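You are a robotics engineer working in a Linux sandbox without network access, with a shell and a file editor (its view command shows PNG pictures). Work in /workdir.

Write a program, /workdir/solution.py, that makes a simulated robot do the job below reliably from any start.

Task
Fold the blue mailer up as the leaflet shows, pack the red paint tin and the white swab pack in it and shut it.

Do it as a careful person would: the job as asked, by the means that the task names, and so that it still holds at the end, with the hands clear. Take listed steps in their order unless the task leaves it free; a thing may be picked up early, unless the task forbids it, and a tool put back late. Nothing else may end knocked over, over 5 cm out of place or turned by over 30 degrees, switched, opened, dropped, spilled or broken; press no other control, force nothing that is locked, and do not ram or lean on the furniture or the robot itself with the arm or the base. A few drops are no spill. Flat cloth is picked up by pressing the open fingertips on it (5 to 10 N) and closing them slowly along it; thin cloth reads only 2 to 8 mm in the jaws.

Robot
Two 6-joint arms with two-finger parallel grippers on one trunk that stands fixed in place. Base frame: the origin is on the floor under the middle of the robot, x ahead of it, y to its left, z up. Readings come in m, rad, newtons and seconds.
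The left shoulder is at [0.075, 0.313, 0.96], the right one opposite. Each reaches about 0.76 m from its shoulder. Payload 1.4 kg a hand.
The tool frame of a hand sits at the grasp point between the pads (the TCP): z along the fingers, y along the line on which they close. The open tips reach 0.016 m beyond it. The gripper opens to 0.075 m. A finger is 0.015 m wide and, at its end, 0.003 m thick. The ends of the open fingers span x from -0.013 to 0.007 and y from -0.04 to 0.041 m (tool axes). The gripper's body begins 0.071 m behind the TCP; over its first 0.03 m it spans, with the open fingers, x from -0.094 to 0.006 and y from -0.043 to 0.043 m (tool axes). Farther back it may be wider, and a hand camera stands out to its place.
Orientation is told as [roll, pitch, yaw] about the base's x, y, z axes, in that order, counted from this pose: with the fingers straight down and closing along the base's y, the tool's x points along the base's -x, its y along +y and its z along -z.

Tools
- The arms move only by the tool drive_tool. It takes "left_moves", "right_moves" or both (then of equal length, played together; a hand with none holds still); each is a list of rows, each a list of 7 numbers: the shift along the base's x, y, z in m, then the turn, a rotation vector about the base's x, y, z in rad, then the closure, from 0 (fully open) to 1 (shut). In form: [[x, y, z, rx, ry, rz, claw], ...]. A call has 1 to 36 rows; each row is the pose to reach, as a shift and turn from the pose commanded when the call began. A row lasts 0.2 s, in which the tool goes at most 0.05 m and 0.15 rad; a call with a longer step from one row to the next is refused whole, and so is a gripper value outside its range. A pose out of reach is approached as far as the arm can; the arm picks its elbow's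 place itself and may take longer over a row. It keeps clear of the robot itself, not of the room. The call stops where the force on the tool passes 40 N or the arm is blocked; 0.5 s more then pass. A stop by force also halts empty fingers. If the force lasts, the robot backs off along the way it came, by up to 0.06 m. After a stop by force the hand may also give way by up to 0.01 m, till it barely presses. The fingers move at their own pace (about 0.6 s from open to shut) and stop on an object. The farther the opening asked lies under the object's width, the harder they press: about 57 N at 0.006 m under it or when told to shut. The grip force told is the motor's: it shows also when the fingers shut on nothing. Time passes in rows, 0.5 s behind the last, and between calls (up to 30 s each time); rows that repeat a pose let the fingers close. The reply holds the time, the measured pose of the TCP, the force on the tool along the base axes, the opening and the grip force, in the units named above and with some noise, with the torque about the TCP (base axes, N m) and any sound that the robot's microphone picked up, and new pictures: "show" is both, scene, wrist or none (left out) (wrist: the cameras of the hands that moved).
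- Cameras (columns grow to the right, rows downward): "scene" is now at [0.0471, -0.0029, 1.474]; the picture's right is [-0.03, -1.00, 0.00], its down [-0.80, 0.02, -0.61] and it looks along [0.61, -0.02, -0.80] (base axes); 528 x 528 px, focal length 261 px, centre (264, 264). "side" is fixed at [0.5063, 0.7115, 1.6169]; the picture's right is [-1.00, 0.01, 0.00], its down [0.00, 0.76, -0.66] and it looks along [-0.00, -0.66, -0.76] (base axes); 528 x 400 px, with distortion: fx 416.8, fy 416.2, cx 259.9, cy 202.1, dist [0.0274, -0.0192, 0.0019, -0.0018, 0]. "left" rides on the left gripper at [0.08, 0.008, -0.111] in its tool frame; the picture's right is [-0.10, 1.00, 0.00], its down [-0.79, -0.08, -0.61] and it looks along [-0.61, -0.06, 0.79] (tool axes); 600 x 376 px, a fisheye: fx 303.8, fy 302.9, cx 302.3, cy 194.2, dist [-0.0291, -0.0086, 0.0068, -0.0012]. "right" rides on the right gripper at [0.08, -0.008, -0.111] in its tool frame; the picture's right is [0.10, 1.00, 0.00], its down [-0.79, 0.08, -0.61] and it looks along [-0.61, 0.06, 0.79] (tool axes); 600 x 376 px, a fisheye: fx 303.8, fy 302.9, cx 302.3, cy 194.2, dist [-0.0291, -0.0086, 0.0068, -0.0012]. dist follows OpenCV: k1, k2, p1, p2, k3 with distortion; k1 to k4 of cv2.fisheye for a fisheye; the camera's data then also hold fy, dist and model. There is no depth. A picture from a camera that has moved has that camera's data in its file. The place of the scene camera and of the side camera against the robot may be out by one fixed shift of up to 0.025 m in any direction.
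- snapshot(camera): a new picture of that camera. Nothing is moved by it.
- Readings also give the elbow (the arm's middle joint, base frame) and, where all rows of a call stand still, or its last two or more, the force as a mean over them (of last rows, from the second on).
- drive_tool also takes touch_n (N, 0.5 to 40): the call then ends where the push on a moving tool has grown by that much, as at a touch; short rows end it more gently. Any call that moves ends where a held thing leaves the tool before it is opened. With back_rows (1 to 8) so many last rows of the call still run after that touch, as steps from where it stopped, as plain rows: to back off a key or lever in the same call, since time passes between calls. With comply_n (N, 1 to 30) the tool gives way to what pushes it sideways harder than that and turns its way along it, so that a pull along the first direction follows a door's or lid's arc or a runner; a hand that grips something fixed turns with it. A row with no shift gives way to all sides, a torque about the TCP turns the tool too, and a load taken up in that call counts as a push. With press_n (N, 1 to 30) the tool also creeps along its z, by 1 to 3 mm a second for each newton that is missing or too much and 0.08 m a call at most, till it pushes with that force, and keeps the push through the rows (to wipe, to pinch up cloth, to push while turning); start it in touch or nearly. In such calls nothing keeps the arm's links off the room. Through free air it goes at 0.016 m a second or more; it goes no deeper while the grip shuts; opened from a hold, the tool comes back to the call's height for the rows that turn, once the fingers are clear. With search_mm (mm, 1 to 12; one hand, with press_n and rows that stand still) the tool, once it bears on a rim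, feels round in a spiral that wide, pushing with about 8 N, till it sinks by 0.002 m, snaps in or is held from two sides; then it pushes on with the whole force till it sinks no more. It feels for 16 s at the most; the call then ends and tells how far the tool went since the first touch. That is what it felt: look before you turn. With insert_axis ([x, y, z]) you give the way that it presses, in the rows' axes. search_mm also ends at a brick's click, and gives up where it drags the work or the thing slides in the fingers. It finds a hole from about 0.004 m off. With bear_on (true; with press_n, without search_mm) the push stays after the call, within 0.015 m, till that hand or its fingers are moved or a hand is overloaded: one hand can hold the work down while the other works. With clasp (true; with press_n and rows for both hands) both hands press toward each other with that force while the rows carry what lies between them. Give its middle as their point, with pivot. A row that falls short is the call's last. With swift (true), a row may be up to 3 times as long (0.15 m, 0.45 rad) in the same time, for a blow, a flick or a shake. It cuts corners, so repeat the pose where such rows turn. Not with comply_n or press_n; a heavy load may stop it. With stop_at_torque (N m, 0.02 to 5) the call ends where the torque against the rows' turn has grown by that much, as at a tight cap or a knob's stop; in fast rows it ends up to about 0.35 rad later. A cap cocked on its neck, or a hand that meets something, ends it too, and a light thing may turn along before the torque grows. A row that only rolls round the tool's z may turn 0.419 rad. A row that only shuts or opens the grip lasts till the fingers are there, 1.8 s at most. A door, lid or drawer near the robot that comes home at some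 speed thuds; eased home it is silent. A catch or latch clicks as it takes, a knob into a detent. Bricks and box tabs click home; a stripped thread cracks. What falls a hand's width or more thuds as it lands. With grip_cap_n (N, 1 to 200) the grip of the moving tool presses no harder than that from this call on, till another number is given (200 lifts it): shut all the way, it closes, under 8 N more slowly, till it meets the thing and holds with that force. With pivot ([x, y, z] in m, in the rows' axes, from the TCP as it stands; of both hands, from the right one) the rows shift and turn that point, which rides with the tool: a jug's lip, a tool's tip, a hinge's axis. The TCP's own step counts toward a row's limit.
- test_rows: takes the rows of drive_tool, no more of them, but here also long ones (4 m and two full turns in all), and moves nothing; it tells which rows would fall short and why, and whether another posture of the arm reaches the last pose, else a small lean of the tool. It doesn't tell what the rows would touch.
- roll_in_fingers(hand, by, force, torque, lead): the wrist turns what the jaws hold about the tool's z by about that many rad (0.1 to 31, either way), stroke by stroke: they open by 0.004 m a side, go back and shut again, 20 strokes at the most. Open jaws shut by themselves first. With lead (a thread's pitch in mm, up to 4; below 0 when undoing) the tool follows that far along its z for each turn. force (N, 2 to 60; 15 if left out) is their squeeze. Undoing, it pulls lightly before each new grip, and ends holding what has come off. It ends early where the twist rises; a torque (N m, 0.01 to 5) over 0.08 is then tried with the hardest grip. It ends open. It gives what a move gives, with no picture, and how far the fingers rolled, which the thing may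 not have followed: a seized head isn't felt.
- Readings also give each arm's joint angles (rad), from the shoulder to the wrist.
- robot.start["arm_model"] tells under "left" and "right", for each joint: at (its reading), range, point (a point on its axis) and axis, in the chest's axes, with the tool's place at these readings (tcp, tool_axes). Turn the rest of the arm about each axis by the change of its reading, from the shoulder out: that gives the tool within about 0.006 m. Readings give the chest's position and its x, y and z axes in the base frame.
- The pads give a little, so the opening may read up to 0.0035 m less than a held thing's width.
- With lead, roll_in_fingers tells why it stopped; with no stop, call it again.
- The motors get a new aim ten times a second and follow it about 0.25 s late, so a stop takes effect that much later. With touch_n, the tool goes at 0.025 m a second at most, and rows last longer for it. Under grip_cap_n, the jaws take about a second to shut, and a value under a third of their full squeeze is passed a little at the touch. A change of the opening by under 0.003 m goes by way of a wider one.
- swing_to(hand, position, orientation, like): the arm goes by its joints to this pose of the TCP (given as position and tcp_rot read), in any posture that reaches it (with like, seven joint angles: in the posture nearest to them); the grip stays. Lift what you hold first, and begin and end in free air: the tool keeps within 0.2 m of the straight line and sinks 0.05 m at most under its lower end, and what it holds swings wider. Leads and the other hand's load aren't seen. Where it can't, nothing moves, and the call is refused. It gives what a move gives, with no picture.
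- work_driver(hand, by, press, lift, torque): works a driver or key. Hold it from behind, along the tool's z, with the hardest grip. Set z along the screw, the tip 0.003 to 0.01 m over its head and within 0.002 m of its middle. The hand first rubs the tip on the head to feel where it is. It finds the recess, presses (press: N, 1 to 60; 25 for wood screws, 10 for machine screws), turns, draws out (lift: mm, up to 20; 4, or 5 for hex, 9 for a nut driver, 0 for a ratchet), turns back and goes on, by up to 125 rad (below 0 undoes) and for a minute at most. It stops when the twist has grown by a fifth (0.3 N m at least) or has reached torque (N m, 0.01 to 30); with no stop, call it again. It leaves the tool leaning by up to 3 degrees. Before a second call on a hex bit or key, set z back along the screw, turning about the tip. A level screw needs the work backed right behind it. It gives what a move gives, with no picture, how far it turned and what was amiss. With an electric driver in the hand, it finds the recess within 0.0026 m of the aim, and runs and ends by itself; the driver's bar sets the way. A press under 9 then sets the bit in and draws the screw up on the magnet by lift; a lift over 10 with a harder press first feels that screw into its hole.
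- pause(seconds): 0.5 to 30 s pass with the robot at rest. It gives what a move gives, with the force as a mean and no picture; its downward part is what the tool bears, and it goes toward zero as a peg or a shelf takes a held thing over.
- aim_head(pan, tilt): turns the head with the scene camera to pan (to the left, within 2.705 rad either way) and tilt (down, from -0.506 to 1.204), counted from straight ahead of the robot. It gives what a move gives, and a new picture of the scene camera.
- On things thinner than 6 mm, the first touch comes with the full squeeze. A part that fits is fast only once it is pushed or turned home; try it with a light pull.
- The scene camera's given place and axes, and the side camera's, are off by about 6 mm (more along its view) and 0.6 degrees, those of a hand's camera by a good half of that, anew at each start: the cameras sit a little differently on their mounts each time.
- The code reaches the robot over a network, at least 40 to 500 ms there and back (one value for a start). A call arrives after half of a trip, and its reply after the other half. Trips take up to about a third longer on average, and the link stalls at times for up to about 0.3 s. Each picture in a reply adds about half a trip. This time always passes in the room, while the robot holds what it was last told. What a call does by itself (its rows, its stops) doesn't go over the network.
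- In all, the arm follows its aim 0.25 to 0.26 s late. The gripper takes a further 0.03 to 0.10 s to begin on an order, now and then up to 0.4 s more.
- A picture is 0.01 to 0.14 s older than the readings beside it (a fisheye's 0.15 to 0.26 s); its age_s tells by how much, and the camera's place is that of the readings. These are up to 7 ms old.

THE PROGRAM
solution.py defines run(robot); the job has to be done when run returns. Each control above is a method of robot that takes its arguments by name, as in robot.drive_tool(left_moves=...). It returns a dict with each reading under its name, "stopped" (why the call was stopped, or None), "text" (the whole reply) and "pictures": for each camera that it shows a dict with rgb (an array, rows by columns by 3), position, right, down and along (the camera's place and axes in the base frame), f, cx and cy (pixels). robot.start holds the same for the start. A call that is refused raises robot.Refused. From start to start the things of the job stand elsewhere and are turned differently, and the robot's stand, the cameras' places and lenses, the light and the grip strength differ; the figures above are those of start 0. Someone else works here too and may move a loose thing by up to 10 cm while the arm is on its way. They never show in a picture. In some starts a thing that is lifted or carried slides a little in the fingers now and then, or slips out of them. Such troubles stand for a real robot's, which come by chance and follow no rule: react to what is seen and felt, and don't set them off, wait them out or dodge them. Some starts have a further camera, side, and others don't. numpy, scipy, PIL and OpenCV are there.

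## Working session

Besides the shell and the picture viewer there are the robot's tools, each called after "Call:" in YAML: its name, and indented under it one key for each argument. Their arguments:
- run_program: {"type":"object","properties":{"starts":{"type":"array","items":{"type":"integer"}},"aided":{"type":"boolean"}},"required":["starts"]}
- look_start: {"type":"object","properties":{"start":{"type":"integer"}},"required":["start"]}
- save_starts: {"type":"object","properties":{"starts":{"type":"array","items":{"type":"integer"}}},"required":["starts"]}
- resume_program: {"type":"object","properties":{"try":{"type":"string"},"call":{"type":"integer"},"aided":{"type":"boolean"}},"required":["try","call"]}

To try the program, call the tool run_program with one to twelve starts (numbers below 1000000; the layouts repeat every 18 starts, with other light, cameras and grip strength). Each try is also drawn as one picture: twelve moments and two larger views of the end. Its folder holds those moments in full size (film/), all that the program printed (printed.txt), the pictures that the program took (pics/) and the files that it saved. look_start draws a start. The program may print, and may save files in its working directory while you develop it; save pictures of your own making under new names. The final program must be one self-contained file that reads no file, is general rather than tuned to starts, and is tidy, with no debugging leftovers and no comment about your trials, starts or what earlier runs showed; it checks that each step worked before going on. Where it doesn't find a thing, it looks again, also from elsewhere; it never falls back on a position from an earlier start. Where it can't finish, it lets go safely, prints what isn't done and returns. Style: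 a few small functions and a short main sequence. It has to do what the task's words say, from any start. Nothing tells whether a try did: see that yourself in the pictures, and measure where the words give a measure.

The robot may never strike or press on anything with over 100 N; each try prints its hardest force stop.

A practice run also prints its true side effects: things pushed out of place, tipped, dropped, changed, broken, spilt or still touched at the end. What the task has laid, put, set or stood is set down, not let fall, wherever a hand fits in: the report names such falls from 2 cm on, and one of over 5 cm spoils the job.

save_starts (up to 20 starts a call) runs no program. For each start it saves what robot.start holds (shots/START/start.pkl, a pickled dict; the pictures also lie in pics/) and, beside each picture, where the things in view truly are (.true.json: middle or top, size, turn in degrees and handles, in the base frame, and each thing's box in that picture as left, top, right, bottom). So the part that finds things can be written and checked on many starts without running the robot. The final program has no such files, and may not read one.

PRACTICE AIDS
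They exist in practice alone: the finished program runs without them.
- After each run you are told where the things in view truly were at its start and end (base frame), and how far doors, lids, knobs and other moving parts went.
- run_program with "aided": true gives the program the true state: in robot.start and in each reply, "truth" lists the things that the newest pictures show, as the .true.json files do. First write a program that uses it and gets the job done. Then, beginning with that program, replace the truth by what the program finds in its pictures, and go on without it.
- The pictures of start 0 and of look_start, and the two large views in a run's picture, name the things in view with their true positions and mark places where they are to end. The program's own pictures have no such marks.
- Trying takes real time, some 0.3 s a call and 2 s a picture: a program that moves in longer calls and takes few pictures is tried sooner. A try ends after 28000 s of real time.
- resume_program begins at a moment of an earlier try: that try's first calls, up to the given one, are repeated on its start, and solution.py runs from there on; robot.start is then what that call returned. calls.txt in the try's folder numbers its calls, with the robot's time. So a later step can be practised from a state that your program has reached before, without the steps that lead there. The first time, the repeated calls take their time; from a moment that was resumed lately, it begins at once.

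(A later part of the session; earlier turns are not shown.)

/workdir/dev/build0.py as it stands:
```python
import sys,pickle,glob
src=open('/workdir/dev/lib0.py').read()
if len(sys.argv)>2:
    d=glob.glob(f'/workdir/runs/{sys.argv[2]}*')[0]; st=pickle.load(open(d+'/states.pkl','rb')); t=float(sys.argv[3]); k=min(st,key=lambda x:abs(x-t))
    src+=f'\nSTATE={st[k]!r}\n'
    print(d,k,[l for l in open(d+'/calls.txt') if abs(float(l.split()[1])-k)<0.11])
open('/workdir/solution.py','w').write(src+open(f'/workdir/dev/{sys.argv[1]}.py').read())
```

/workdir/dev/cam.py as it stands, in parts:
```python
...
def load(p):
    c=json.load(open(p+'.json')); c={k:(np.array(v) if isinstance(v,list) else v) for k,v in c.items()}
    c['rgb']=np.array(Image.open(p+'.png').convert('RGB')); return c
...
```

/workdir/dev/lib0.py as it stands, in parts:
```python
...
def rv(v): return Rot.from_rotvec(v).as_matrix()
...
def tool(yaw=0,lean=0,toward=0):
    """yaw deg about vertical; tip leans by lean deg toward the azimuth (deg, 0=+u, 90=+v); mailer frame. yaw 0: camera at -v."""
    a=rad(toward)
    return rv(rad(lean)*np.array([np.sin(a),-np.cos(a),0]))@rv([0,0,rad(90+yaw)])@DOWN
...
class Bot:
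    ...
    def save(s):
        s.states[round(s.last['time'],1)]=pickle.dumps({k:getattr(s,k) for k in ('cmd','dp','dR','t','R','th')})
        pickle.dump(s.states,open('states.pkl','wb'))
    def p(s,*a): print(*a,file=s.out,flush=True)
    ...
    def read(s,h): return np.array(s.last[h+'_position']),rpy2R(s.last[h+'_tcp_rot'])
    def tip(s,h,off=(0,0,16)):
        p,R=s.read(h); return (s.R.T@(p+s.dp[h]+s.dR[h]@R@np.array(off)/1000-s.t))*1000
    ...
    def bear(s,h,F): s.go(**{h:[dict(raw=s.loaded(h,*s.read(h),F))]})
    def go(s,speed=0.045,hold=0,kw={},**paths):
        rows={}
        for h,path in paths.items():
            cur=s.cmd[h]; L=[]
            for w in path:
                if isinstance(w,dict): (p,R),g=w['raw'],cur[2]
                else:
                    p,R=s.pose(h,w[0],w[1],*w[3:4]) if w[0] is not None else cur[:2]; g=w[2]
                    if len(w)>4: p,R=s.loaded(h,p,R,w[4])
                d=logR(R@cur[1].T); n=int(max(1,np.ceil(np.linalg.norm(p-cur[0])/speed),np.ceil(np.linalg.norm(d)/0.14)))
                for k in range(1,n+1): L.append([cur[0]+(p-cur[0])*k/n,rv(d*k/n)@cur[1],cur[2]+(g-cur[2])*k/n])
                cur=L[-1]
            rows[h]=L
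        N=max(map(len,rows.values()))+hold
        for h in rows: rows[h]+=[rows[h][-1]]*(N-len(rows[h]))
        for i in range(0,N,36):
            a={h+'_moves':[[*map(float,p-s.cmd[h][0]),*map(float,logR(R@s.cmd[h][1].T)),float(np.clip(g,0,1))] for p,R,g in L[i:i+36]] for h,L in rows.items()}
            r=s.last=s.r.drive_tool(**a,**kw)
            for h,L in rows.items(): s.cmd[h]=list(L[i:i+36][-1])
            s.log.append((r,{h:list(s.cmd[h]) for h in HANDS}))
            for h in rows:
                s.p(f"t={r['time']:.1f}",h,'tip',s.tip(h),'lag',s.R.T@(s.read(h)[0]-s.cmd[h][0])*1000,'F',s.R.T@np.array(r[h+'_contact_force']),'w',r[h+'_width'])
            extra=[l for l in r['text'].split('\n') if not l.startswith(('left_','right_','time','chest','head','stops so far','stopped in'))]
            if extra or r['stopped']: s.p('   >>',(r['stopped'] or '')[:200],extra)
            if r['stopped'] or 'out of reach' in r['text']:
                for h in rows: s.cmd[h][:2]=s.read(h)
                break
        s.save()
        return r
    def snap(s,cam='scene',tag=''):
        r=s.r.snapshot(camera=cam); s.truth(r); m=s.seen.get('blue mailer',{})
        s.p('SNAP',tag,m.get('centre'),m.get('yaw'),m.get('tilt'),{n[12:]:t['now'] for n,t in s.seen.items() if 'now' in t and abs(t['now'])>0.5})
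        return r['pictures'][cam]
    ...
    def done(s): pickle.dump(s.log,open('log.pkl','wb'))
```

```bash
cd /workdir; cat $(ls -d runs/* | tail -1)/out.txt; python3 dev/mon.py last 4 0.8 right@-7,-5,-3,-1
```

```text
t=2.1 left tip [-59.1   1.6  95.9] lag [0.8 1.4 5.8] F [ 0.4 -0.2  1.1] w 0.075
t=2.1 right tip [181.9   1.9  94.9] lag [1.9 1.7 5. ] F [0.3 2.  1.3] w 0.075
   >>  ["left joints allow a turn about the tool's z of: [2.967, -1.222]", "right joints allow a turn about the tool's z of: [2.094, -2.094]"]
SNAP  [0.344, -0.004, 0.741] -76.0 0 {}
calib left [ 3.7 -0.3 -1.9] [  5.9   8.8 -13.7] 231 0.27
SNAP  [0.344, -0.004, 0.741] -76.0 0 {}
calib right [ 1.6 -6.8 -1.9] [-0.9 10.1 -3.3] 274 0.47
t=8.1 left tip [-24.8  -0.9  17.9] lag [-4.6 -1.   0.9] F [-3.2 -1.8  1.3] w 0.0
   >>  ["left joints allow a turn about the tool's z of: [3.142, -1.047]"]
t=10.7 left tip [-19.8   3.1  -3.8] lag [0.2 2.9 9.2] F [-0.2  0.   0.4] w 0.0
   >> stopped in row 7 (left hand): the force on the tool changed by as much as was asked; the commanded pose now lies on the row's line, as far along as the tool got ["left joints allow a turn about the tool's z of: [3.142, -1.047]"]
t=12.1 left tip [-22.1   3.3  -7. ] lag [34.2 13.  33.7] F [ 0.5 -0.5 11.7] w 0.0
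   >>  ["left joints allow a turn about the tool's z of: [3.142, -1.047]"]
t=13.7 right tip [228.8  -1.7  23.2] lag [-1.3 -1.8  7.1] F [-0.9 -3.3  0.6] w 0.0305
   >>  ["right joints allow a turn about the tool's z of: [2.269, -1.92]"]
t=16.2 right tip [229.4   4.8   1.5] lag [-0.8  4.4 15.4] F [-1.3  0.1  1.5] w 0.0304
   >> stopped in row 7 (right hand): the force on the tool changed by as much as was asked; the commanded pose now lies on the row's line, as far along as the tool got ["right joints allow a turn about the tool's z of: [2.269, -1.92]"]
t=18.6 right tip [209.5   2.6   2.5] lag [7.4 4.  3.3] F [2.  0.6 2.2] w 0.0306
   >>  ["right joints allow a turn about the tool's z of: [2.269, -1.92]"]
[224.2   2.7  -0. ]
t=20.6 right tip [186.5   0.2   4.2] lag [5.6 2.9 1.3] F [0.9 0.5 0.2] w 0.0305
   >>  ["right joints allow a turn about the tool's z of: [2.094, -1.92]"]
[201.    0.3   0.6]
SNAP pushed [0.34, 0.02, 0.742] -78.0 0 {}
t=22.7 right tip [183.8  -4.4   6.2] lag [ 4.  -3.  -5.7] F [-0.6 -1.1 -1.2] w 0.0305
   >>  ["right joints allow a turn about the tool's z of: [2.094, -1.92]"]
[198.3  -4.3   2.5]
SNAP 2 [0.34, 0.023, 0.742] -78.0 0 {}
t=24.6 right tip [183.8  -6.4   7.2] lag [ 3.9 -4.9 -7.8] F [ 0.9 -0.5 -1.5] w 0.0305
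   >>  ["right joints allow a turn about the tool's z of: [2.094, -1.92]"]
[198.3  -6.4   3.4]
SNAP 5 [0.34, 0.023, 0.742] -78.0 0 {}
t=26.6 right tip [183.7  -6.6   9.6] lag [ 3.9 -5.1 -8.4] F [-0.7 -1.2 -0.9] w 0.0305
   >>  ["right joints allow a turn about the tool's z of: [2.094, -1.92]"]
[198.2  -6.6   5.8]
SNAP 8 [0.34, 0.023, 0.742] -78.0 0 {}
t=28.6 right tip [183.6  -6.1  13.5] lag [ 3.8 -4.6 -8.6] F [ 1.4 -0.1 -1.3] w 0.0305
   >>  ["right joints allow a turn about the tool's z of: [2.094, -1.92]"]
[198.2  -6.1   9.7]
SNAP 12 [0.34, 0.023, 0.742] -78.0 0 {}
t=30.6 right tip [183.6  -4.8  18. ] lag [ 3.8 -3.3 -8.1] F [ 0.5  3.5 -2.1] w 0.0305
   >>  ["right joints allow a turn about the tool's z of: [2.094, -1.92]"]
[198.2  -4.8  14.2]
SNAP 16 [0.34, 0.023, 0.741] -78.0 0 {}
t=32.8 right tip [183.6  -5.4  23.5] lag [ 3.8 -3.8 -8.6] F [ 1.   0.7 -1.4] w 0.0305
   >>  ["right joints allow a turn about the tool's z of: [2.094, -1.92]"]
[198.1  -5.4  19.7]
SNAP 22 [0.34, 0.023, 0.741] -78.0 0 {}
```

View /workdir/pics/a.png

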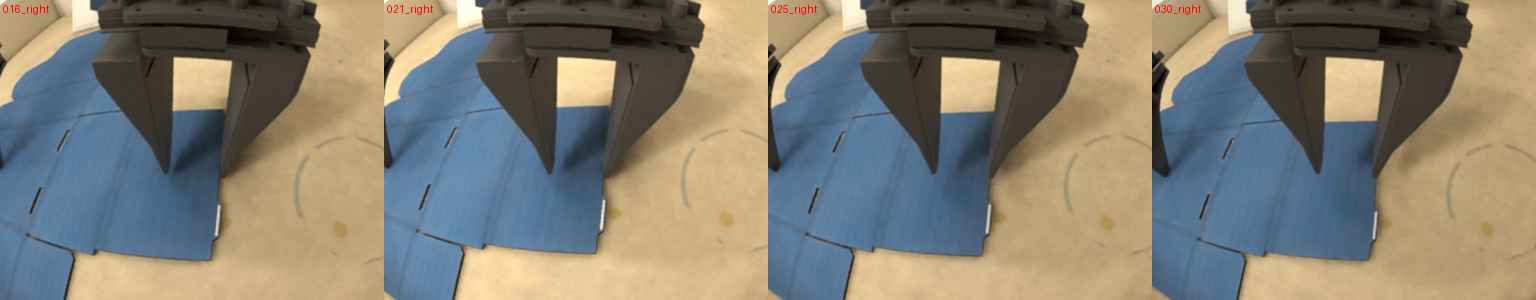

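```bash
cd /workdir; python3 -c "
import pickle,numpy as np
for r,c in pickle.load(open('runs/010_start10/log.pkl','rb'))[1:9]:
    print(r['time'],r['left_position'],r['left_tcp_rot'],r['left_contact_force'],r['left_ft_torque'],np.round(c['left'][0],3))
from PIL import Image
import glob
f=sorted(glob.glob('runs/010_start10/film/*'))
W=Image.new('RGB',(1500,500))
for i,k in enumerate((3,4,8)): W.paste(Image.open(f[k]).crop((164,170,364,370)).resize((500,500),Image.LANCZOS),(500*i,0)); print(f[k],Image.open(f[k]).size)
W.save('pics/a.png')
"
```

```text
8.1 [0.3304, 0.0141, 0.7873] [-0.258, 0.018, 0.278] [-2.5, 2.7, 1.3] [0.05, 0.02, -0.05] [0.332 0.01  0.786]
10.7 [0.3353, 0.0104, 0.7656] [-0.27, 0.007, 0.277] [0.0, 0.2, 0.4] [-0.02, -0.09, -0.03] [0.332 0.01  0.756]
12.1 [0.335, 0.0125, 0.7624] [-0.262, 0.007, 0.277] [-0.4, -0.6, 11.7] [0.03, 0.05, -0.01] [0.314 0.043 0.729]
13.7 [0.3349, 0.0124, 0.7624] [-0.262, 0.007, 0.277] [-0.2, 0.4, 13.2] [0.08, 0.05, 0.01] [0.314 0.043 0.729]
16.2 [0.3359, 0.0097, 0.7655] [-0.277, 0.011, 0.277] [-0.5, 0.6, 0.6] [-0.02, 0.0, -0.01] [0.314 0.043 0.729]
18.6 [0.3359, 0.0097, 0.7655] [-0.277, 0.011, 0.277] [-0.4, 0.5, -0.5] [-0.04, 0.03, -0.03] [0.314 0.043 0.729]
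20.6 [0.3359, 0.0098, 0.7654] [-0.277, 0.011, 0.277] [-0.6, -0.9, 0.6] [-0.04, 0.05, -0.01] [0.314 0.043 0.729]
22.7 [0.3359, 0.0098, 0.7654] [-0.275, 0.011, 0.277] [-0.4, 0.1, 0.7] [-0.04, 0.04, -0.01] [0.314 0.043 0.729]
runs/010_start10/film/03_12s.png (640, 400)
runs/010_start10/film/04_12s.png (640, 400)
runs/010_start10/film/08_25s.png (640, 400)
```

View /workdir/pics/a.png

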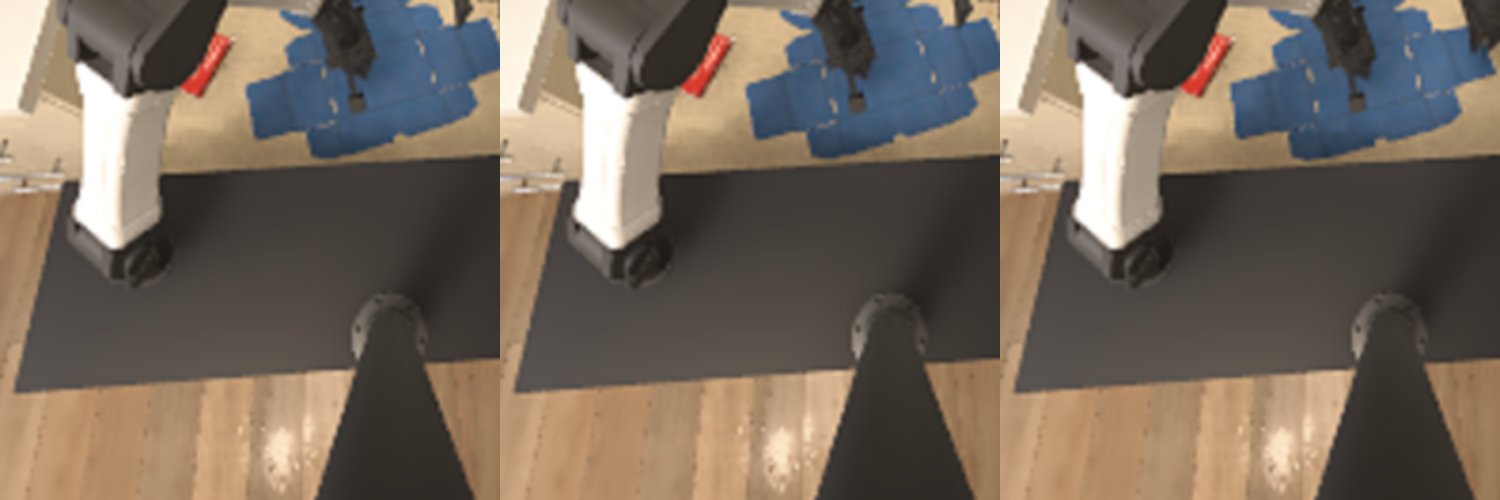

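```bash
cd /workdir
python3 - <<'EOF'
s=open('dev/lib0.py').read()
s=s.replace("for h in rows: s.cmd[h][:2]=s.read(h)","for h in HANDS if r['stopped'] else rows: s.cmd[h][:2]=s.read(h)")
s=s.replace("'stops so far',","'stops so far','left joints','right joints',")
open('dev/lib0.py','w').write(s)
EOF
cat > dev/e2.py <<'EOF'
def run(robot):
    b=Bot(robot); L,R='left','right'
    b.cmd[L][:2]=b.read(L); b.bear(L,(0,0,-14))
    TR=tool(0,8,180); g=0.6; off=(0,15*np.sign(TR[:,1]@[1,0,0]),16)
    z0=b.tip(R,off)[2]; b.p(z0)
    W=lambda u,z,F:((u,0,z),TR,g,off,F)
    b.go(speed=0.005,right=[W(245,z0,(0,0,0)),W(232,z0,(-3,0,-1.5))]); b.p(b.tip(R,off))
    b.go(speed=0.005,right=[W(232,z0,(-7,0,-1))]); b.p(b.tip(R,off)); b.snap(R,'pushed')
    for z in (2,5,8,12,16,22):
        b.go(speed=0.005,right=[W(232,z0+z,(-7,0,2))]); b.p(b.tip(R,off)); b.snap(R,z)
    b.done()
EOF
python3 dev/build0.py e2 010 16.2
```

```text
/workdir/runs/010_start10 16.2 ['10 16.2 s drive_tool\n']
```

Call:
resume_program:
  try: "010_start10"
  call: 10
  aided: true

```text
start 10: the program ran to its end; ended at 35 s after 16 calls; force stops 0; side effects: kit box is still touched; kit box right inner is still touched; picture: runs/011_start10/film.png
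truly, at the start (base frame, m): blue mailer middle [0.344, -0.004, 0.741], turned -76.0 degrees; red paint tin middle [0.382, 0.308, 0.749], turned 156.0 degrees; blue mailer inside top [0.348, -0.003, 0.743], turned -76.0 degrees; white swab pack middle [0.27, -0.332, 0.75], turned -10.0 degrees; blue mailer right wall top middle [0.385, -0.166, 0.741], turned to 0.0 degrees (shut 90.0, open 0.0); blue mailer right inner wall middle [0.394, -0.2, 0.741], turned to 0.0 degrees (shut 90.0, open 0.0); blue mailer right outer wall middle [0.376, -0.131, 0.741], turned to -0.0 degrees (shut 90.0, open 0.0); blue mailer right front ear middle [0.287, -0.144, 0.741], turned to -0.0 degrees (shut 90.0, open 0.0); blue mailer right back ear middle [0.461, -0.1, 0.741], turned to 0.0 degrees (shut 90.0, open 0.0); blue mailer left front ear middle [0.227, 0.091, 0.741], turned to -0.0 degrees (shut 90.0, open 0.0); blue mailer left outer wall middle [0.312, 0.123, 0.741], turned to -0.0 degrees (shut 90.0, open 0.0); blue mailer left wall top middle [0.303, 0.157, 0.741], turned to 0.0 degrees (shut 90.0, open 0.0); blue mailer front wall middle [0.256, -0.027, 0.741], turned to 0.0 degrees (shut 90.0, open 0.0); blue mailer left inner wall middle [0.294, 0.192, 0.741], turned to 0.0 degrees (shut 90.0, open 0.0); blue mailer left back ear middle [0.402, 0.135, 0.741], turned to 0.0 degrees (shut 90.0, open 0.0); blue mailer back wall middle [0.433, 0.018, 0.741], turned to -0.0 degrees (shut 90.0, open 0.0)
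truly, at the end (base frame, m): blue mailer middle [0.344, -0.005, 0.741], turned -76.0 degrees; red paint tin middle [0.382, 0.308, 0.749], turned 156.0 degrees; blue mailer inside top [0.348, -0.004, 0.743], turned -76.0 degrees; white swab pack middle [0.27, -0.332, 0.75], turned -10.0 degrees; blue mailer right inner wall middle [0.394, -0.2, 0.753], turned to 3.8 degrees (shut 90.0, open 0.0); blue mailer right wall top middle [0.385, -0.166, 0.746], turned to 4.1 degrees (shut 90.0, open 0.0); blue mailer right outer wall middle [0.376, -0.132, 0.744], turned to 3.9 degrees (shut 90.0, open 0.0); blue mailer back wall middle [0.433, 0.018, 0.741], turned to 0.0 degrees (shut 90.0, open 0.0); blue mailer front wall middle [0.256, -0.027, 0.742], turned to 0.0 degrees (shut 90.0, open 0.0); blue mailer left outer wall middle [0.312, 0.122, 0.741], turned to 0.0 degrees (shut 90.0, open 0.0); blue mailer left back ear middle [0.401, 0.135, 0.741], turned to 0.0 degrees (shut 90.0, open 0.0); blue mailer left front ear middle [0.227, 0.091, 0.742], turned to 0.0 degrees (shut 90.0, open 0.0); blue mailer right front ear middle [0.287, -0.144, 0.742], turned to 0.0 degrees (shut 90.0, open 0.0); blue mailer right back ear middle [0.461, -0.1, 0.742], turned to 0.0 degrees (shut 90.0, open 0.0); blue mailer left wall top middle [0.303, 0.157, 0.742], turned to -0.0 degrees (shut 90.0, open 0.0); blue mailer left inner wall middle [0.294, 0.191, 0.742], turned to -0.0 degrees (shut 90.0, open 0.0)
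truly, parts that move: blue mailer right wall top turns from 90 (shut) to 0 (open) degrees: 0 at the start, 0 to 4.1 on the way, 4.1 at the end; blue mailer right inner wall turns from 90 (shut) to 0 (open) degrees: 0 at the start, 0 to 3.8 on the way, 3.8 at the end; blue mailer right outer wall turns from 90 (shut) to 0 (open) degrees: -0 at the start, -0 to 3.9 on the way, 3.9 at the end; blue mailer right front ear turns from 90 (shut) to 0 (open) degrees: -0 at the start, -0 to -0 on the way, 0 at the end; blue mailer right back ear turns from 90 (shut) to 0 (open) degrees: 0 at the start, 0 to 0 on the way, 0 at the end; blue mailer left front ear turns from 90 (shut) to 0 (open) degrees: -0 at the start, -0 to -0 on the way, 0 at the end; blue mailer left outer wall turns from 90 (shut) to 0 (open) degrees: -0 at the start, -0 to -0 on the way, 0 at the end; blue mailer left wall top turns from 90 (shut) to 0 (open) degrees: 0 at the start, 0 to 0 on the way, -0 at the end
```

```bash
cd /workdir; cat $(ls -d runs/* | tail -1)/out.txt; python3 dev/mon.py last 4 0.8 right@-7,-5,-3,-1
```

```text
t=17.6 left tip [-21.7   3.4  -7.4] lag [40.4 15.  39.2] F [ 2.1  0.2 15.4] w 0.0
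-0.7868575809206746
t=20.0 right tip [210.3   1.    2.6] lag [8.2 2.5 3.6] F [ 2.3 -0.7  1.9] w 0.0306
[225.1   1.    0. ]
t=22.0 right tip [209.    0.7   2.9] lag [27.   3.4  0.4] F [5.2 0.6 1.7] w 0.0309
[223.7   0.8   0.3]
SNAP pushed [0.344, -0.005, 0.741] -76.0 0 {}
t=24.2 right tip [209.1   0.3   3.5] lag [28.   1.5 -8. ] F [ 6.   2.8 -1.7] w 0.031
[223.9   0.4   0.9]
SNAP 2 [0.344, -0.005, 0.741] -76.0 0 {}
t=26.1 right tip [209.    0.    3.9] lag [ 27.9   1.2 -10.6] F [ 7.   0.8 -2.3] w 0.031
[223.8   0.1   1.3]
SNAP 5 [0.344, -0.005, 0.741] -76.0 0 {}
t=28.0 right tip [208.7  -0.2   6.7] lag [ 27.7   0.9 -10.8] F [ 6.1  0.6 -1.4] w 0.031
[223.5  -0.1   4.1]
SNAP 8 [0.344, -0.005, 0.741] -76.0 0 {'right outer wall': 1.6}
t=30.1 right tip [208.7   0.1  10.6] lag [ 27.6   1.3 -11. ] F [ 5.4  0.2 -2.5] w 0.0309
[223.5   0.2   8. ]
SNAP 12 [0.344, -0.005, 0.741] -76.0 0 {'right inner wall': 0.9, 'right wall top': 1.1, 'right outer wall': 2.1}
t=32.1 right tip [208.5   0.2  14.8] lag [ 27.4   1.3 -10.8] F [ 5.9  1.2 -0.3] w 0.0309
[223.3   0.3  12.2]
SNAP 16 [0.344, -0.005, 0.741] -76.0 0 {'right inner wall': 2.1, 'right wall top': 2.4, 'right outer wall': 2.8}
t=34.1 right tip [207.9   0.1  20.7] lag [ 26.8   1.3 -10.9] F [ 4.1 -2.1 -0.2] w 0.0309
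[222.7   0.2  18.1]
SNAP 22 [0.344, -0.005, 0.741] -76.0 0 {'right inner wall': 3.7, 'right wall top': 4.1, 'right outer wall': 3.9}
```

View /workdir/pics/a.png

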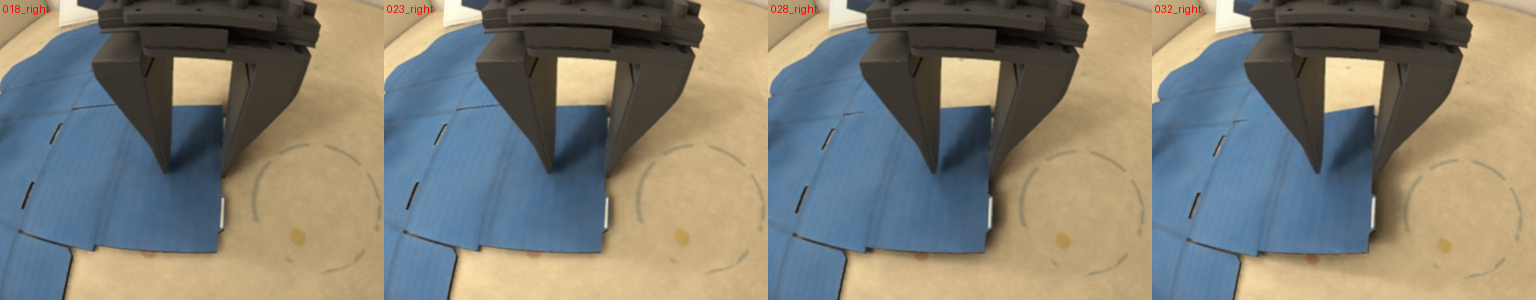

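```bash
cd /workdir
cat > dev/e2.py <<'EOF'
def run(robot):
    b=Bot(robot); L,R='left','right'
    TR=tool(0,8,180); g=0.6; off=(0,15*np.sign(TR[:,1]@[1,0,0]),16)
    W=lambda u,z,F:((u,0,z),TR,g,off,F)
    b.go(speed=0.005,right=[W(222,32,(-5,0,1))]); b.p(b.tip(R,off)); b.snap(R,1)
    b.go(speed=0.005,right=[W(210,45,(-4,0,1))]); b.p(b.tip(R,off)); b.snap(R,2)
    b.go(speed=0.005,right=[W(190,55,(-3,0,1))]); b.p(b.tip(R,off)); b.snap(R,3)
    b.go(speed=0.01,right=[W(250,55,(0,0,0))]); b.p(b.tip(R,off)); b.snap(R,'released')
    TR=tool(0,35,180)
    V=lambda u,z:((u,0,z),TR,1)
    b.go(right=[V(250,55),V(250,12)]); 
    for u,z in ((170,14),(135,25),(112,40),(92,48)):
        b.go(speed=0.01,right=[V(u,z)]); b.snap(R,(u,z))
    b.go(speed=0.01,right=[V(150,30)]); b.snap(R,'released')
    b.go(speed=0.01,right=[V(92,48),V(70,44)]); b.snap(R,'over')
    b.go(speed=0.01,right=[V(92,48),V(150,30)]); b.snap(R,'released')
    b.last=robot.pause(seconds=5); b.snap(R,'5 s')
    b.done()
EOF
python3 dev/build0.py e2 011 34.1
```

```text
/workdir/runs/011_start10 34.1 ['25 34.1 s drive_tool\n']
```

Call:
resume_program:
  try: "011_start10"
  call: 25
  aided: true

```text
start 10: the program ran to its end; ended at 75 s after 25 calls; force stops 0; side effects: kit box is still touched; picture: runs/012_start10/film.png
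truly, at the start (base frame, m): blue mailer middle [0.344, -0.004, 0.741], turned -76.0 degrees; red paint tin middle [0.382, 0.308, 0.749], turned 156.0 degrees; blue mailer inside top [0.348, -0.003, 0.743], turned -76.0 degrees; white swab pack middle [0.27, -0.332, 0.75], turned -10.0 degrees; blue mailer right wall top middle [0.385, -0.166, 0.741], turned to 0.0 degrees (shut 90.0, open 0.0); blue mailer right inner wall middle [0.394, -0.2, 0.741], turned to 0.0 degrees (shut 90.0, open 0.0); blue mailer right outer wall middle [0.376, -0.131, 0.741], turned to -0.0 degrees (shut 90.0, open 0.0); blue mailer right front ear middle [0.287, -0.144, 0.741], turned to -0.0 degrees (shut 90.0, open 0.0); blue mailer right back ear middle [0.461, -0.1, 0.741], turned to 0.0 degrees (shut 90.0, open 0.0); blue mailer left front ear middle [0.227, 0.091, 0.741], turned to -0.0 degrees (shut 90.0, open 0.0); blue mailer left outer wall middle [0.312, 0.123, 0.741], turned to -0.0 degrees (shut 90.0, open 0.0); blue mailer left wall top middle [0.303, 0.157, 0.741], turned to 0.0 degrees (shut 90.0, open 0.0); blue mailer front wall middle [0.256, -0.027, 0.741], turned to 0.0 degrees (shut 90.0, open 0.0); blue mailer left inner wall middle [0.294, 0.192, 0.741], turned to 0.0 degrees (shut 90.0, open 0.0); blue mailer left back ear middle [0.402, 0.135, 0.741], turned to 0.0 degrees (shut 90.0, open 0.0); blue mailer back wall middle [0.433, 0.018, 0.741], turned to -0.0 degrees (shut 90.0, open 0.0)
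truly, at the end (base frame, m): blue mailer middle [0.344, -0.005, 0.741], turned -76.0 degrees; red paint tin middle [0.382, 0.308, 0.749], turned 156.0 degrees; blue mailer inside top [0.348, -0.004, 0.743], turned -76.0 degrees; white swab pack middle [0.27, -0.332, 0.75], turned -10.0 degrees; blue mailer right wall top middle [0.385, -0.166, 0.742], turned to -0.2 degrees (shut 90.0, open 0.0); blue mailer right outer wall middle [0.376, -0.132, 0.742], turned to 0.1 degrees (shut 90.0, open 0.0); blue mailer right inner wall middle [0.394, -0.2, 0.742], turned to 0.0 degrees (shut 90.0, open 0.0); blue mailer back wall middle [0.433, 0.018, 0.741], turned to 0.0 degrees (shut 90.0, open 0.0); blue mailer front wall middle [0.256, -0.027, 0.742], turned to 0.0 degrees (shut 90.0, open 0.0); blue mailer right front ear middle [0.286, -0.144, 0.742], turned to 0.0 degrees (shut 90.0, open 0.0); blue mailer left outer wall middle [0.312, 0.122, 0.742], turned to 0.0 degrees (shut 90.0, open 0.0); blue mailer right back ear middle [0.461, -0.1, 0.742], turned to 0.0 degrees (shut 90.0, open 0.0); blue mailer left back ear middle [0.401, 0.135, 0.741], turned to 0.0 degrees (shut 90.0, open 0.0); blue mailer left front ear middle [0.227, 0.091, 0.742], turned to 0.0 degrees (shut 90.0, open 0.0); blue mailer left wall top middle [0.303, 0.157, 0.742], turned to -0.0 degrees (shut 90.0, open 0.0); blue mailer left inner wall middle [0.294, 0.191, 0.742], turned to -0.0 degrees (shut 90.0, open 0.0)
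truly, parts that move: blue mailer right wall top turns from 90 (shut) to 0 (open) degrees: 0 at the start, -0.5 to 8.3 on the way, -0.2 at the end; blue mailer right inner wall turns from 90 (shut) to 0 (open) degrees: 0 at the start, -0.5 to 7.9 on the way, 0 at the end; blue mailer right outer wall turns from 90 (shut) to 0 (open) degrees: -0 at the start, -0 to 4.2 on the way, 0.1 at the end; blue mailer right front ear turns from 90 (shut) to 0 (open) degrees: -0 at the start, -0 to -0 on the way, 0 at the end; blue mailer right back ear turns from 90 (shut) to 0 (open) degrees: 0 at the start, 0 to 0 on the way, 0 at the end; blue mailer left front ear turns from 90 (shut) to 0 (open) degrees: -0 at the start, -0 to -0 on the way, 0 at the end; blue mailer left outer wall turns from 90 (shut) to 0 (open) degrees: -0 at the start, -0 to 0.1 on the way, 0 at the end; blue mailer left wall top turns from 90 (shut) to 0 (open) degrees: 0 at the start, 0 to 0 on the way, -0 at the end
```

```bash
cd /workdir; cat $(ls -d runs/* | tail -1)/out.txt; python3 dev/mon.py last 4 0.8 right@-12:
```

```text
t=35.4 right tip [205.5   0.   31.2] lag [23.7  0.7 -7.7] F [ 6.2  2.1 -0.5] w 0.0309
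[220.3   0.1  29. ]
SNAP 1 [0.344, -0.005, 0.741] -76.0 0 {'right inner wall': 7.9, 'right wall top': 8.3, 'right outer wall': 4.2}
t=37.9 right tip [184.8   0.   45.1] lag [10.5  0.3 -6.5] F [-0.   0.6 -1.4] w 0.0305
[199.6   0.3  42.6]
SNAP 2 [0.344, -0.005, 0.741] -76.0 0 {}
t=40.3 right tip [160.9  -3.8  53.1] lag [ 2.  -3.6 -8.2] F [ 0.2  0.1 -1.7] w 0.0305
[175.6  -3.7  50.3]
SNAP 3 [0.344, -0.005, 0.741] -76.0 0 {}
t=43.6 right tip [232.3  -0.   55.9] lag [-2.9 -0.1 -1.2] F [-1.3 -1.8  0.3] w 0.0305
[247.1  -0.   53.8]
SNAP released [0.344, -0.005, 0.741] -76.0 0 {}
t=46.4 right tip [251.5   1.9  15.6] lag [1.3 1.9 3.7] F [-1.  -0.8  1.8] w 0.0
t=49.2 right tip [173.1  -2.3   8.5] lag [ 3.  -2.1 -5.5] F [ 1.3  3.2 -1.1] w 0.0
SNAP (170, 14) [0.344, -0.005, 0.741] -76.0 0 {}
t=51.8 right tip [138.6  -3.   19.2] lag [ 3.5 -2.7 -5.8] F [ 0.3  4.1 -0.5] w 0.0
SNAP (135, 25) [0.344, -0.005, 0.741] -76.0 0 {}
t=54.3 right tip [115.6  -2.5  33.4] lag [ 3.4 -2.2 -6.5] F [-0.   2.3 -0.1] w 0.0
SNAP (112, 40) [0.344, -0.005, 0.741] -76.0 0 {}
t=56.7 right tip [95.7 -2.6 41.9] lag [ 3.6 -2.3 -6. ] F [ 1.   2.3 -1. ] w 0.0
SNAP (92, 48) [0.344, -0.005, 0.741] -76.0 0 {}
t=59.8 right tip [147.5   1.2  32.5] lag [-2.4  1.1  2.4] F [-1.5 -2.7  1.4] w 0.0
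SNAP released [0.344, -0.005, 0.741] -76.0 0 {}
t=63.5 right tip [74.2 -1.8 39. ] lag [ 4.  -1.6 -4.9] F [ 0.8  3.8 -1.2] w 0.0
SNAP over [0.344, -0.005, 0.741] -76.0 0 {}
t=67.1 right tip [147.5   0.9  33.1] lag [-2.4  0.8  3. ] F [-1.6 -2.9  0.4] w 0.0
SNAP released [0.344, -0.005, 0.741] -76.0 0 {}
SNAP 5 s [0.344, -0.005, 0.741] -76.0 0 {}
```

View /workdir/pics/a.png

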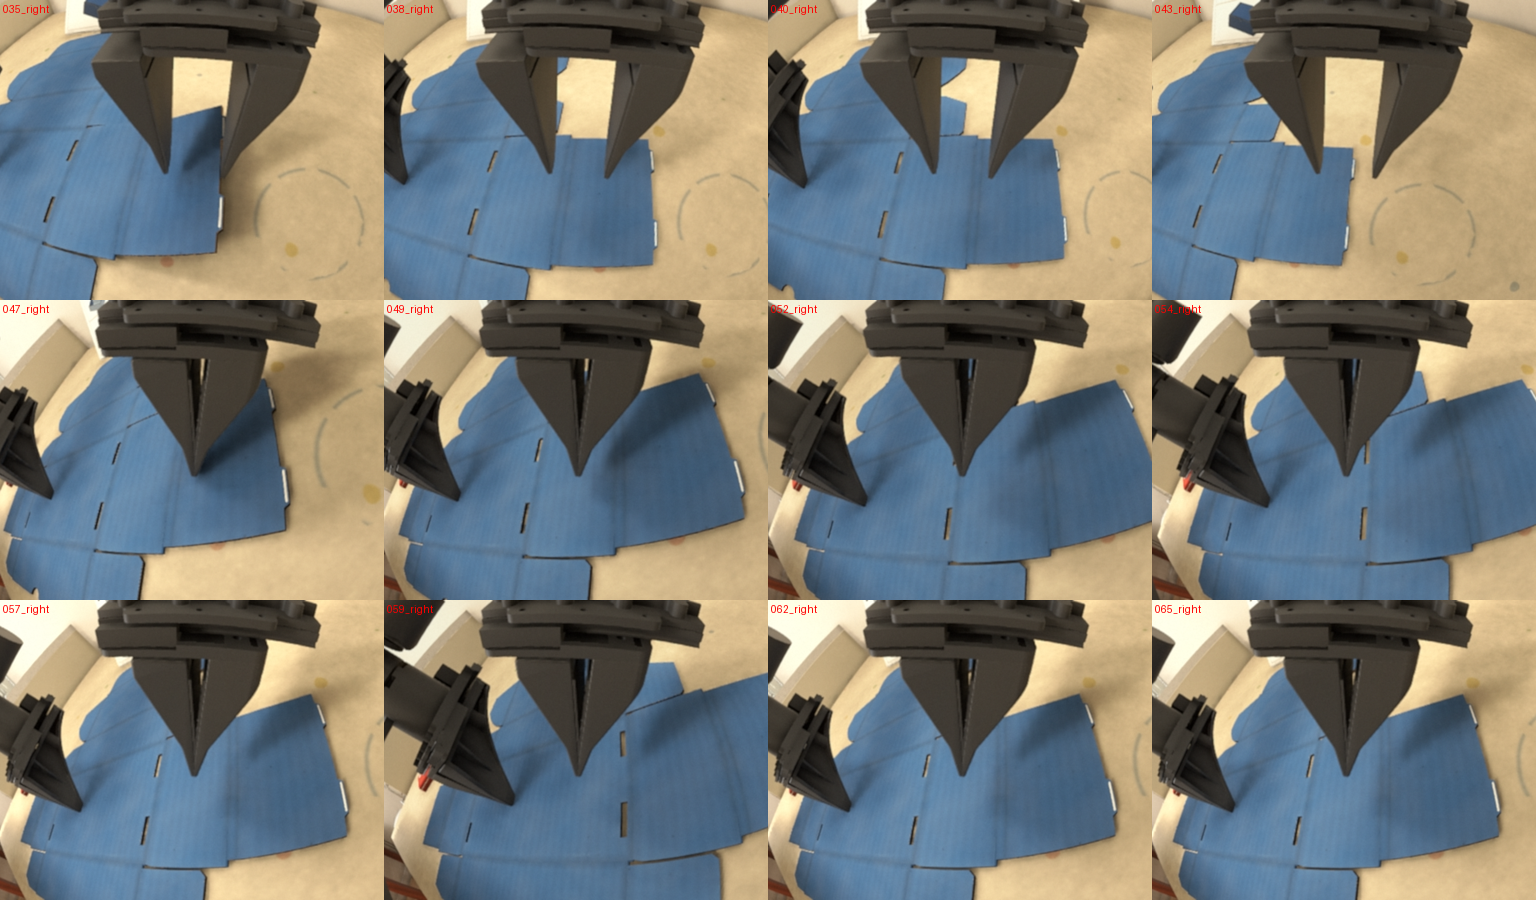

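```bash
cd /workdir; cat > dev/e2.py <<'EOF'
def run(robot):
    b=Bot(robot); L,R='left','right'
    TR=tool(0,8,180); g=0.6; off=(0,15*np.sign(TR[:,1]@[1,0,0]),16)
    W=lambda u,z,F:((u,0,z),TR,g,off,F)
    def arc(a,f=7):
        c,s=np.cos(rad(a)),np.sin(rad(a)); return W(160+64*c,3+64*s,(-f*c-1.5*s,0,-f*s+1.5*c))
    for a in (30,50,70):
        b.go(speed=0.008,right=[arc(x) for x in range(a-15,a+1,5)]); b.p(b.tip(R,off)); b.snap(R,a)
    b.go(speed=0.01,right=[arc(70,0),W(210,80,(0,0,0)),W(250,70,(0,0,0))]); b.p(b.tip(R,off)); b.snap(R,'released')
    if b.th['blue mailer right inner wall']['now']<5: return
    TR=tool(0,35,180)
    V=lambda u,z:((u,0,z),TR,1)
    b.go(right=[V(250,55),V(250,10)]); 
    for u,z in ((190,10),(150,14),(130,25),(112,40),(92,48)):
        b.go(speed=0.01,right=[V(u,z)]); b.snap(R,(u,z))
    b.go(speed=0.01,right=[V(150,20)]); b.snap(R,'released')
    b.done()
EOF
python3 dev/build0.py e2 011 34.1
```

```text
/workdir/runs/011_start10 34.1 ['25 34.1 s drive_tool\n']
```

Call:
resume_program:
  try: "011_start10"
  call: 25
  aided: true

```text
start 10: the program ran to its end; ended at 46 s after 8 calls; force stops 0; side effects: kit box is still touched; picture: runs/013_start10/film.png
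truly, at the start (base frame, m): blue mailer middle [0.344, -0.004, 0.741], turned -76.0 degrees; red paint tin middle [0.382, 0.308, 0.749], turned 156.0 degrees; blue mailer inside top [0.348, -0.003, 0.743], turned -76.0 degrees; white swab pack middle [0.27, -0.332, 0.75], turned -10.0 degrees; blue mailer right wall top middle [0.385, -0.166, 0.741], turned to 0.0 degrees (shut 90.0, open 0.0); blue mailer right inner wall middle [0.394, -0.2, 0.741], turned to 0.0 degrees (shut 90.0, open 0.0); blue mailer right outer wall middle [0.376, -0.131, 0.741], turned to -0.0 degrees (shut 90.0, open 0.0); blue mailer right front ear middle [0.287, -0.144, 0.741], turned to -0.0 degrees (shut 90.0, open 0.0); blue mailer right back ear middle [0.461, -0.1, 0.741], turned to 0.0 degrees (shut 90.0, open 0.0); blue mailer left front ear middle [0.227, 0.091, 0.741], turned to -0.0 degrees (shut 90.0, open 0.0); blue mailer left outer wall middle [0.312, 0.123, 0.741], turned to -0.0 degrees (shut 90.0, open 0.0); blue mailer left wall top middle [0.303, 0.157, 0.741], turned to 0.0 degrees (shut 90.0, open 0.0); blue mailer front wall middle [0.256, -0.027, 0.741], turned to 0.0 degrees (shut 90.0, open 0.0); blue mailer left inner wall middle [0.294, 0.192, 0.741], turned to 0.0 degrees (shut 90.0, open 0.0); blue mailer left back ear middle [0.402, 0.135, 0.741], turned to 0.0 degrees (shut 90.0, open 0.0); blue mailer back wall middle [0.433, 0.018, 0.741], turned to -0.0 degrees (shut 90.0, open 0.0)
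truly, at the end (base frame, m): blue mailer middle [0.344, -0.005, 0.741], turned -76.0 degrees; red paint tin middle [0.382, 0.308, 0.749], turned 156.0 degrees; blue mailer inside top [0.348, -0.004, 0.743], turned -76.0 degrees; white swab pack middle [0.27, -0.332, 0.75], turned -10.0 degrees; blue mailer right inner wall middle [0.394, -0.2, 0.742], turned to 2.2 degrees (shut 90.0, open 0.0); blue mailer back wall middle [0.433, 0.018, 0.741], turned to 0.0 degrees (shut 90.0, open 0.0); blue mailer front wall middle [0.256, -0.027, 0.742], turned to 0.0 degrees (shut 90.0, open 0.0); blue mailer left outer wall middle [0.312, 0.122, 0.741], turned to 0.0 degrees (shut 90.0, open 0.0); blue mailer right wall top middle [0.385, -0.166, 0.742], turned to -1.3 degrees (shut 90.0, open 0.0); blue mailer left back ear middle [0.401, 0.135, 0.741], turned to 0.0 degrees (shut 90.0, open 0.0); blue mailer left front ear middle [0.227, 0.091, 0.742], turned to 0.0 degrees (shut 90.0, open 0.0); blue mailer right outer wall middle [0.376, -0.132, 0.742], turned to 0.1 degrees (shut 90.0, open 0.0); blue mailer left wall top middle [0.303, 0.157, 0.742], turned to -0.0 degrees (shut 90.0, open 0.0); blue mailer right front ear middle [0.286, -0.144, 0.742], turned to 0.0 degrees (shut 90.0, open 0.0); blue mailer right back ear middle [0.461, -0.1, 0.742], turned to 0.0 degrees (shut 90.0, open 0.0); blue mailer left inner wall middle [0.294, 0.191, 0.742], turned to -0.0 degrees (shut 90.0, open 0.0)
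truly, parts that move: blue mailer right wall top turns from 90 (shut) to 0 (open) degrees: 0 at the start, -1.3 to 10.8 on the way, -1.3 at the end; blue mailer right inner wall turns from 90 (shut) to 0 (open) degrees: 0 at the start, 0 to 10.8 on the way, 2.2 at the end; blue mailer right outer wall turns from 90 (shut) to 0 (open) degrees: -0 at the start, -0 to 3.6 on the way, 0.1 at the end; blue mailer right front ear turns from 90 (shut) to 0 (open) degrees: -0 at the start, -0 to -0 on the way, 0 at the end; blue mailer right back ear turns from 90 (shut) to 0 (open) degrees: 0 at the start, 0 to 0 on the way, 0 at the end; blue mailer left front ear turns from 90 (shut) to 0 (open) degrees: -0 at the start, -0 to -0 on the way, 0 at the end; blue mailer left outer wall turns from 90 (shut) to 0 (open) degrees: -0 at the start, -0 to -0 on the way, 0 at the end; blue mailer left wall top turns from 90 (shut) to 0 (open) degrees: 0 at the start, 0 to 0 on the way, -0 at the end
```

```bash
cd /workdir; cat $(ls -d runs/* | tail -1)/out.txt; python3 dev/mon.py last 5 0.6 right@-10:
```

```text
t=36.0 right tip [204.6  -0.4  27.2] lag [37.   2.2 -8.4] F [8.7 0.6 0.2] w 0.0311
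[219.5  -0.3  25.2]
SNAP 30 [0.344, -0.005, 0.741] -76.0 0 {'right inner wall': 10.8, 'right wall top': 10.8}
t=38.6 right tip [165.3  -2.   43.7] lag [ 6.2  0.9 -3.1] F [-0.2 -1.5 -0.5] w 0.0305
[180.   -1.7  40.8]
SNAP 50 [0.344, -0.005, 0.741] -76.0 0 {'right wall top': -1.3, 'right inner wall': 2.2}
t=41.1 right tip [151.5  -5.4  45.9] lag [ 1.4 -2.4 -6.9] F [ 0.3  1.2 -1.5] w 0.0305
[166.2  -5.4  42.9]
SNAP 70 [0.344, -0.005, 0.741] -76.0 0 {'right wall top': -1.3, 'right inner wall': 2.2}
t=45.0 right tip [232.3  -0.4  73.9] lag [-2.8 -0.5  1.8] F [-1.2 -2.4 -0.1] w 0.0305
[247.1  -0.5  71.7]
SNAP released [0.344, -0.005, 0.741] -76.0 0 {'right inner wall': 2.2, 'right wall top': -1.3}
```

View /workdir/pics/a.png

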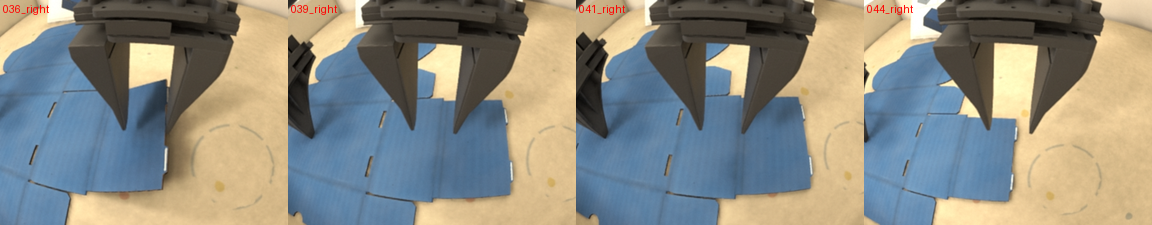

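```bash
cd /workdir; python3 -c "
from PIL import Image
fs=['runs/011_start10/pics/018_right.png','runs/011_start10/pics/032_right.png','runs/012_start10/pics/035_right.png','runs/013_start10/pics/036_right.png']
W=Image.new('RGB',(1440,480))
for i,f in enumerate(fs): W.paste(Image.open(f).rotate(180).crop((300,150,390,270)).resize((360,480),Image.BICUBIC).point(lambda v:255*(v/255)**0.6),(360*i,0))
W.save('pics/a.png')"
```

```text
(no output)
```

View /workdir/pics/a.png

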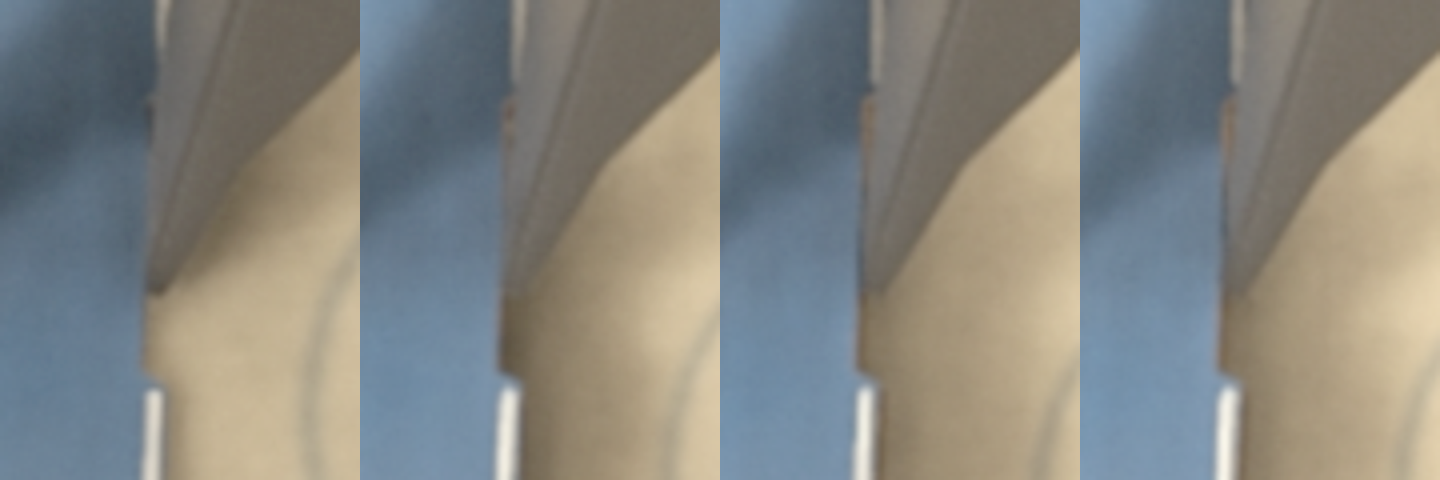

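```bash
cd /workdir
cat > dev/e2.py <<'EOF'
def run(robot):
    b=Bot(robot); L,R='left','right'
    g=0.6; sg=np.sign(tool()[:,1]@[1,0,0]); off=(-9,15*sg,16)
    T=lambda lean,roll: rv([0,rad(lean),0])@rv([rad(roll),0,0])@tool()
    p=b.tip(R,off); b.p(p); v=p[1]
    W=lambda u,z,lean,roll,F:((u,v,z),T(lean,roll),g,off,F)
    b.go(right=[W(222.5,17,8,r,(-7,0,2)) for r in range(5,36,5)]); b.p(b.tip(R,off)); b.snap(R,'rolled')
    b.go(right=[W(222.5,17,l,35,(-7,0,2)) for l in range(12,41,4)]); b.p(b.tip(R,off)); b.snap(R,'ramp')
    for u,z in ((200,22),(170,20),(140,22),(125,32),(105,42),(85,45)):
        b.go(speed=0.006,right=[W(u,z,40,35,(-3,0,3))]); b.p(b.tip(R,off)); b.snap(R,(u,z))
    b.go(speed=0.015,right=[W(105,42,40,35,(0,0,0)),W(160,22,40,35,(0,0,0))]); b.snap(R,'released')
    b.done()
EOF
python3 dev/build0.py e2 011 34.1
```

```text
/workdir/runs/011_start10 34.1 ['25 34.1 s drive_tool\n']
```

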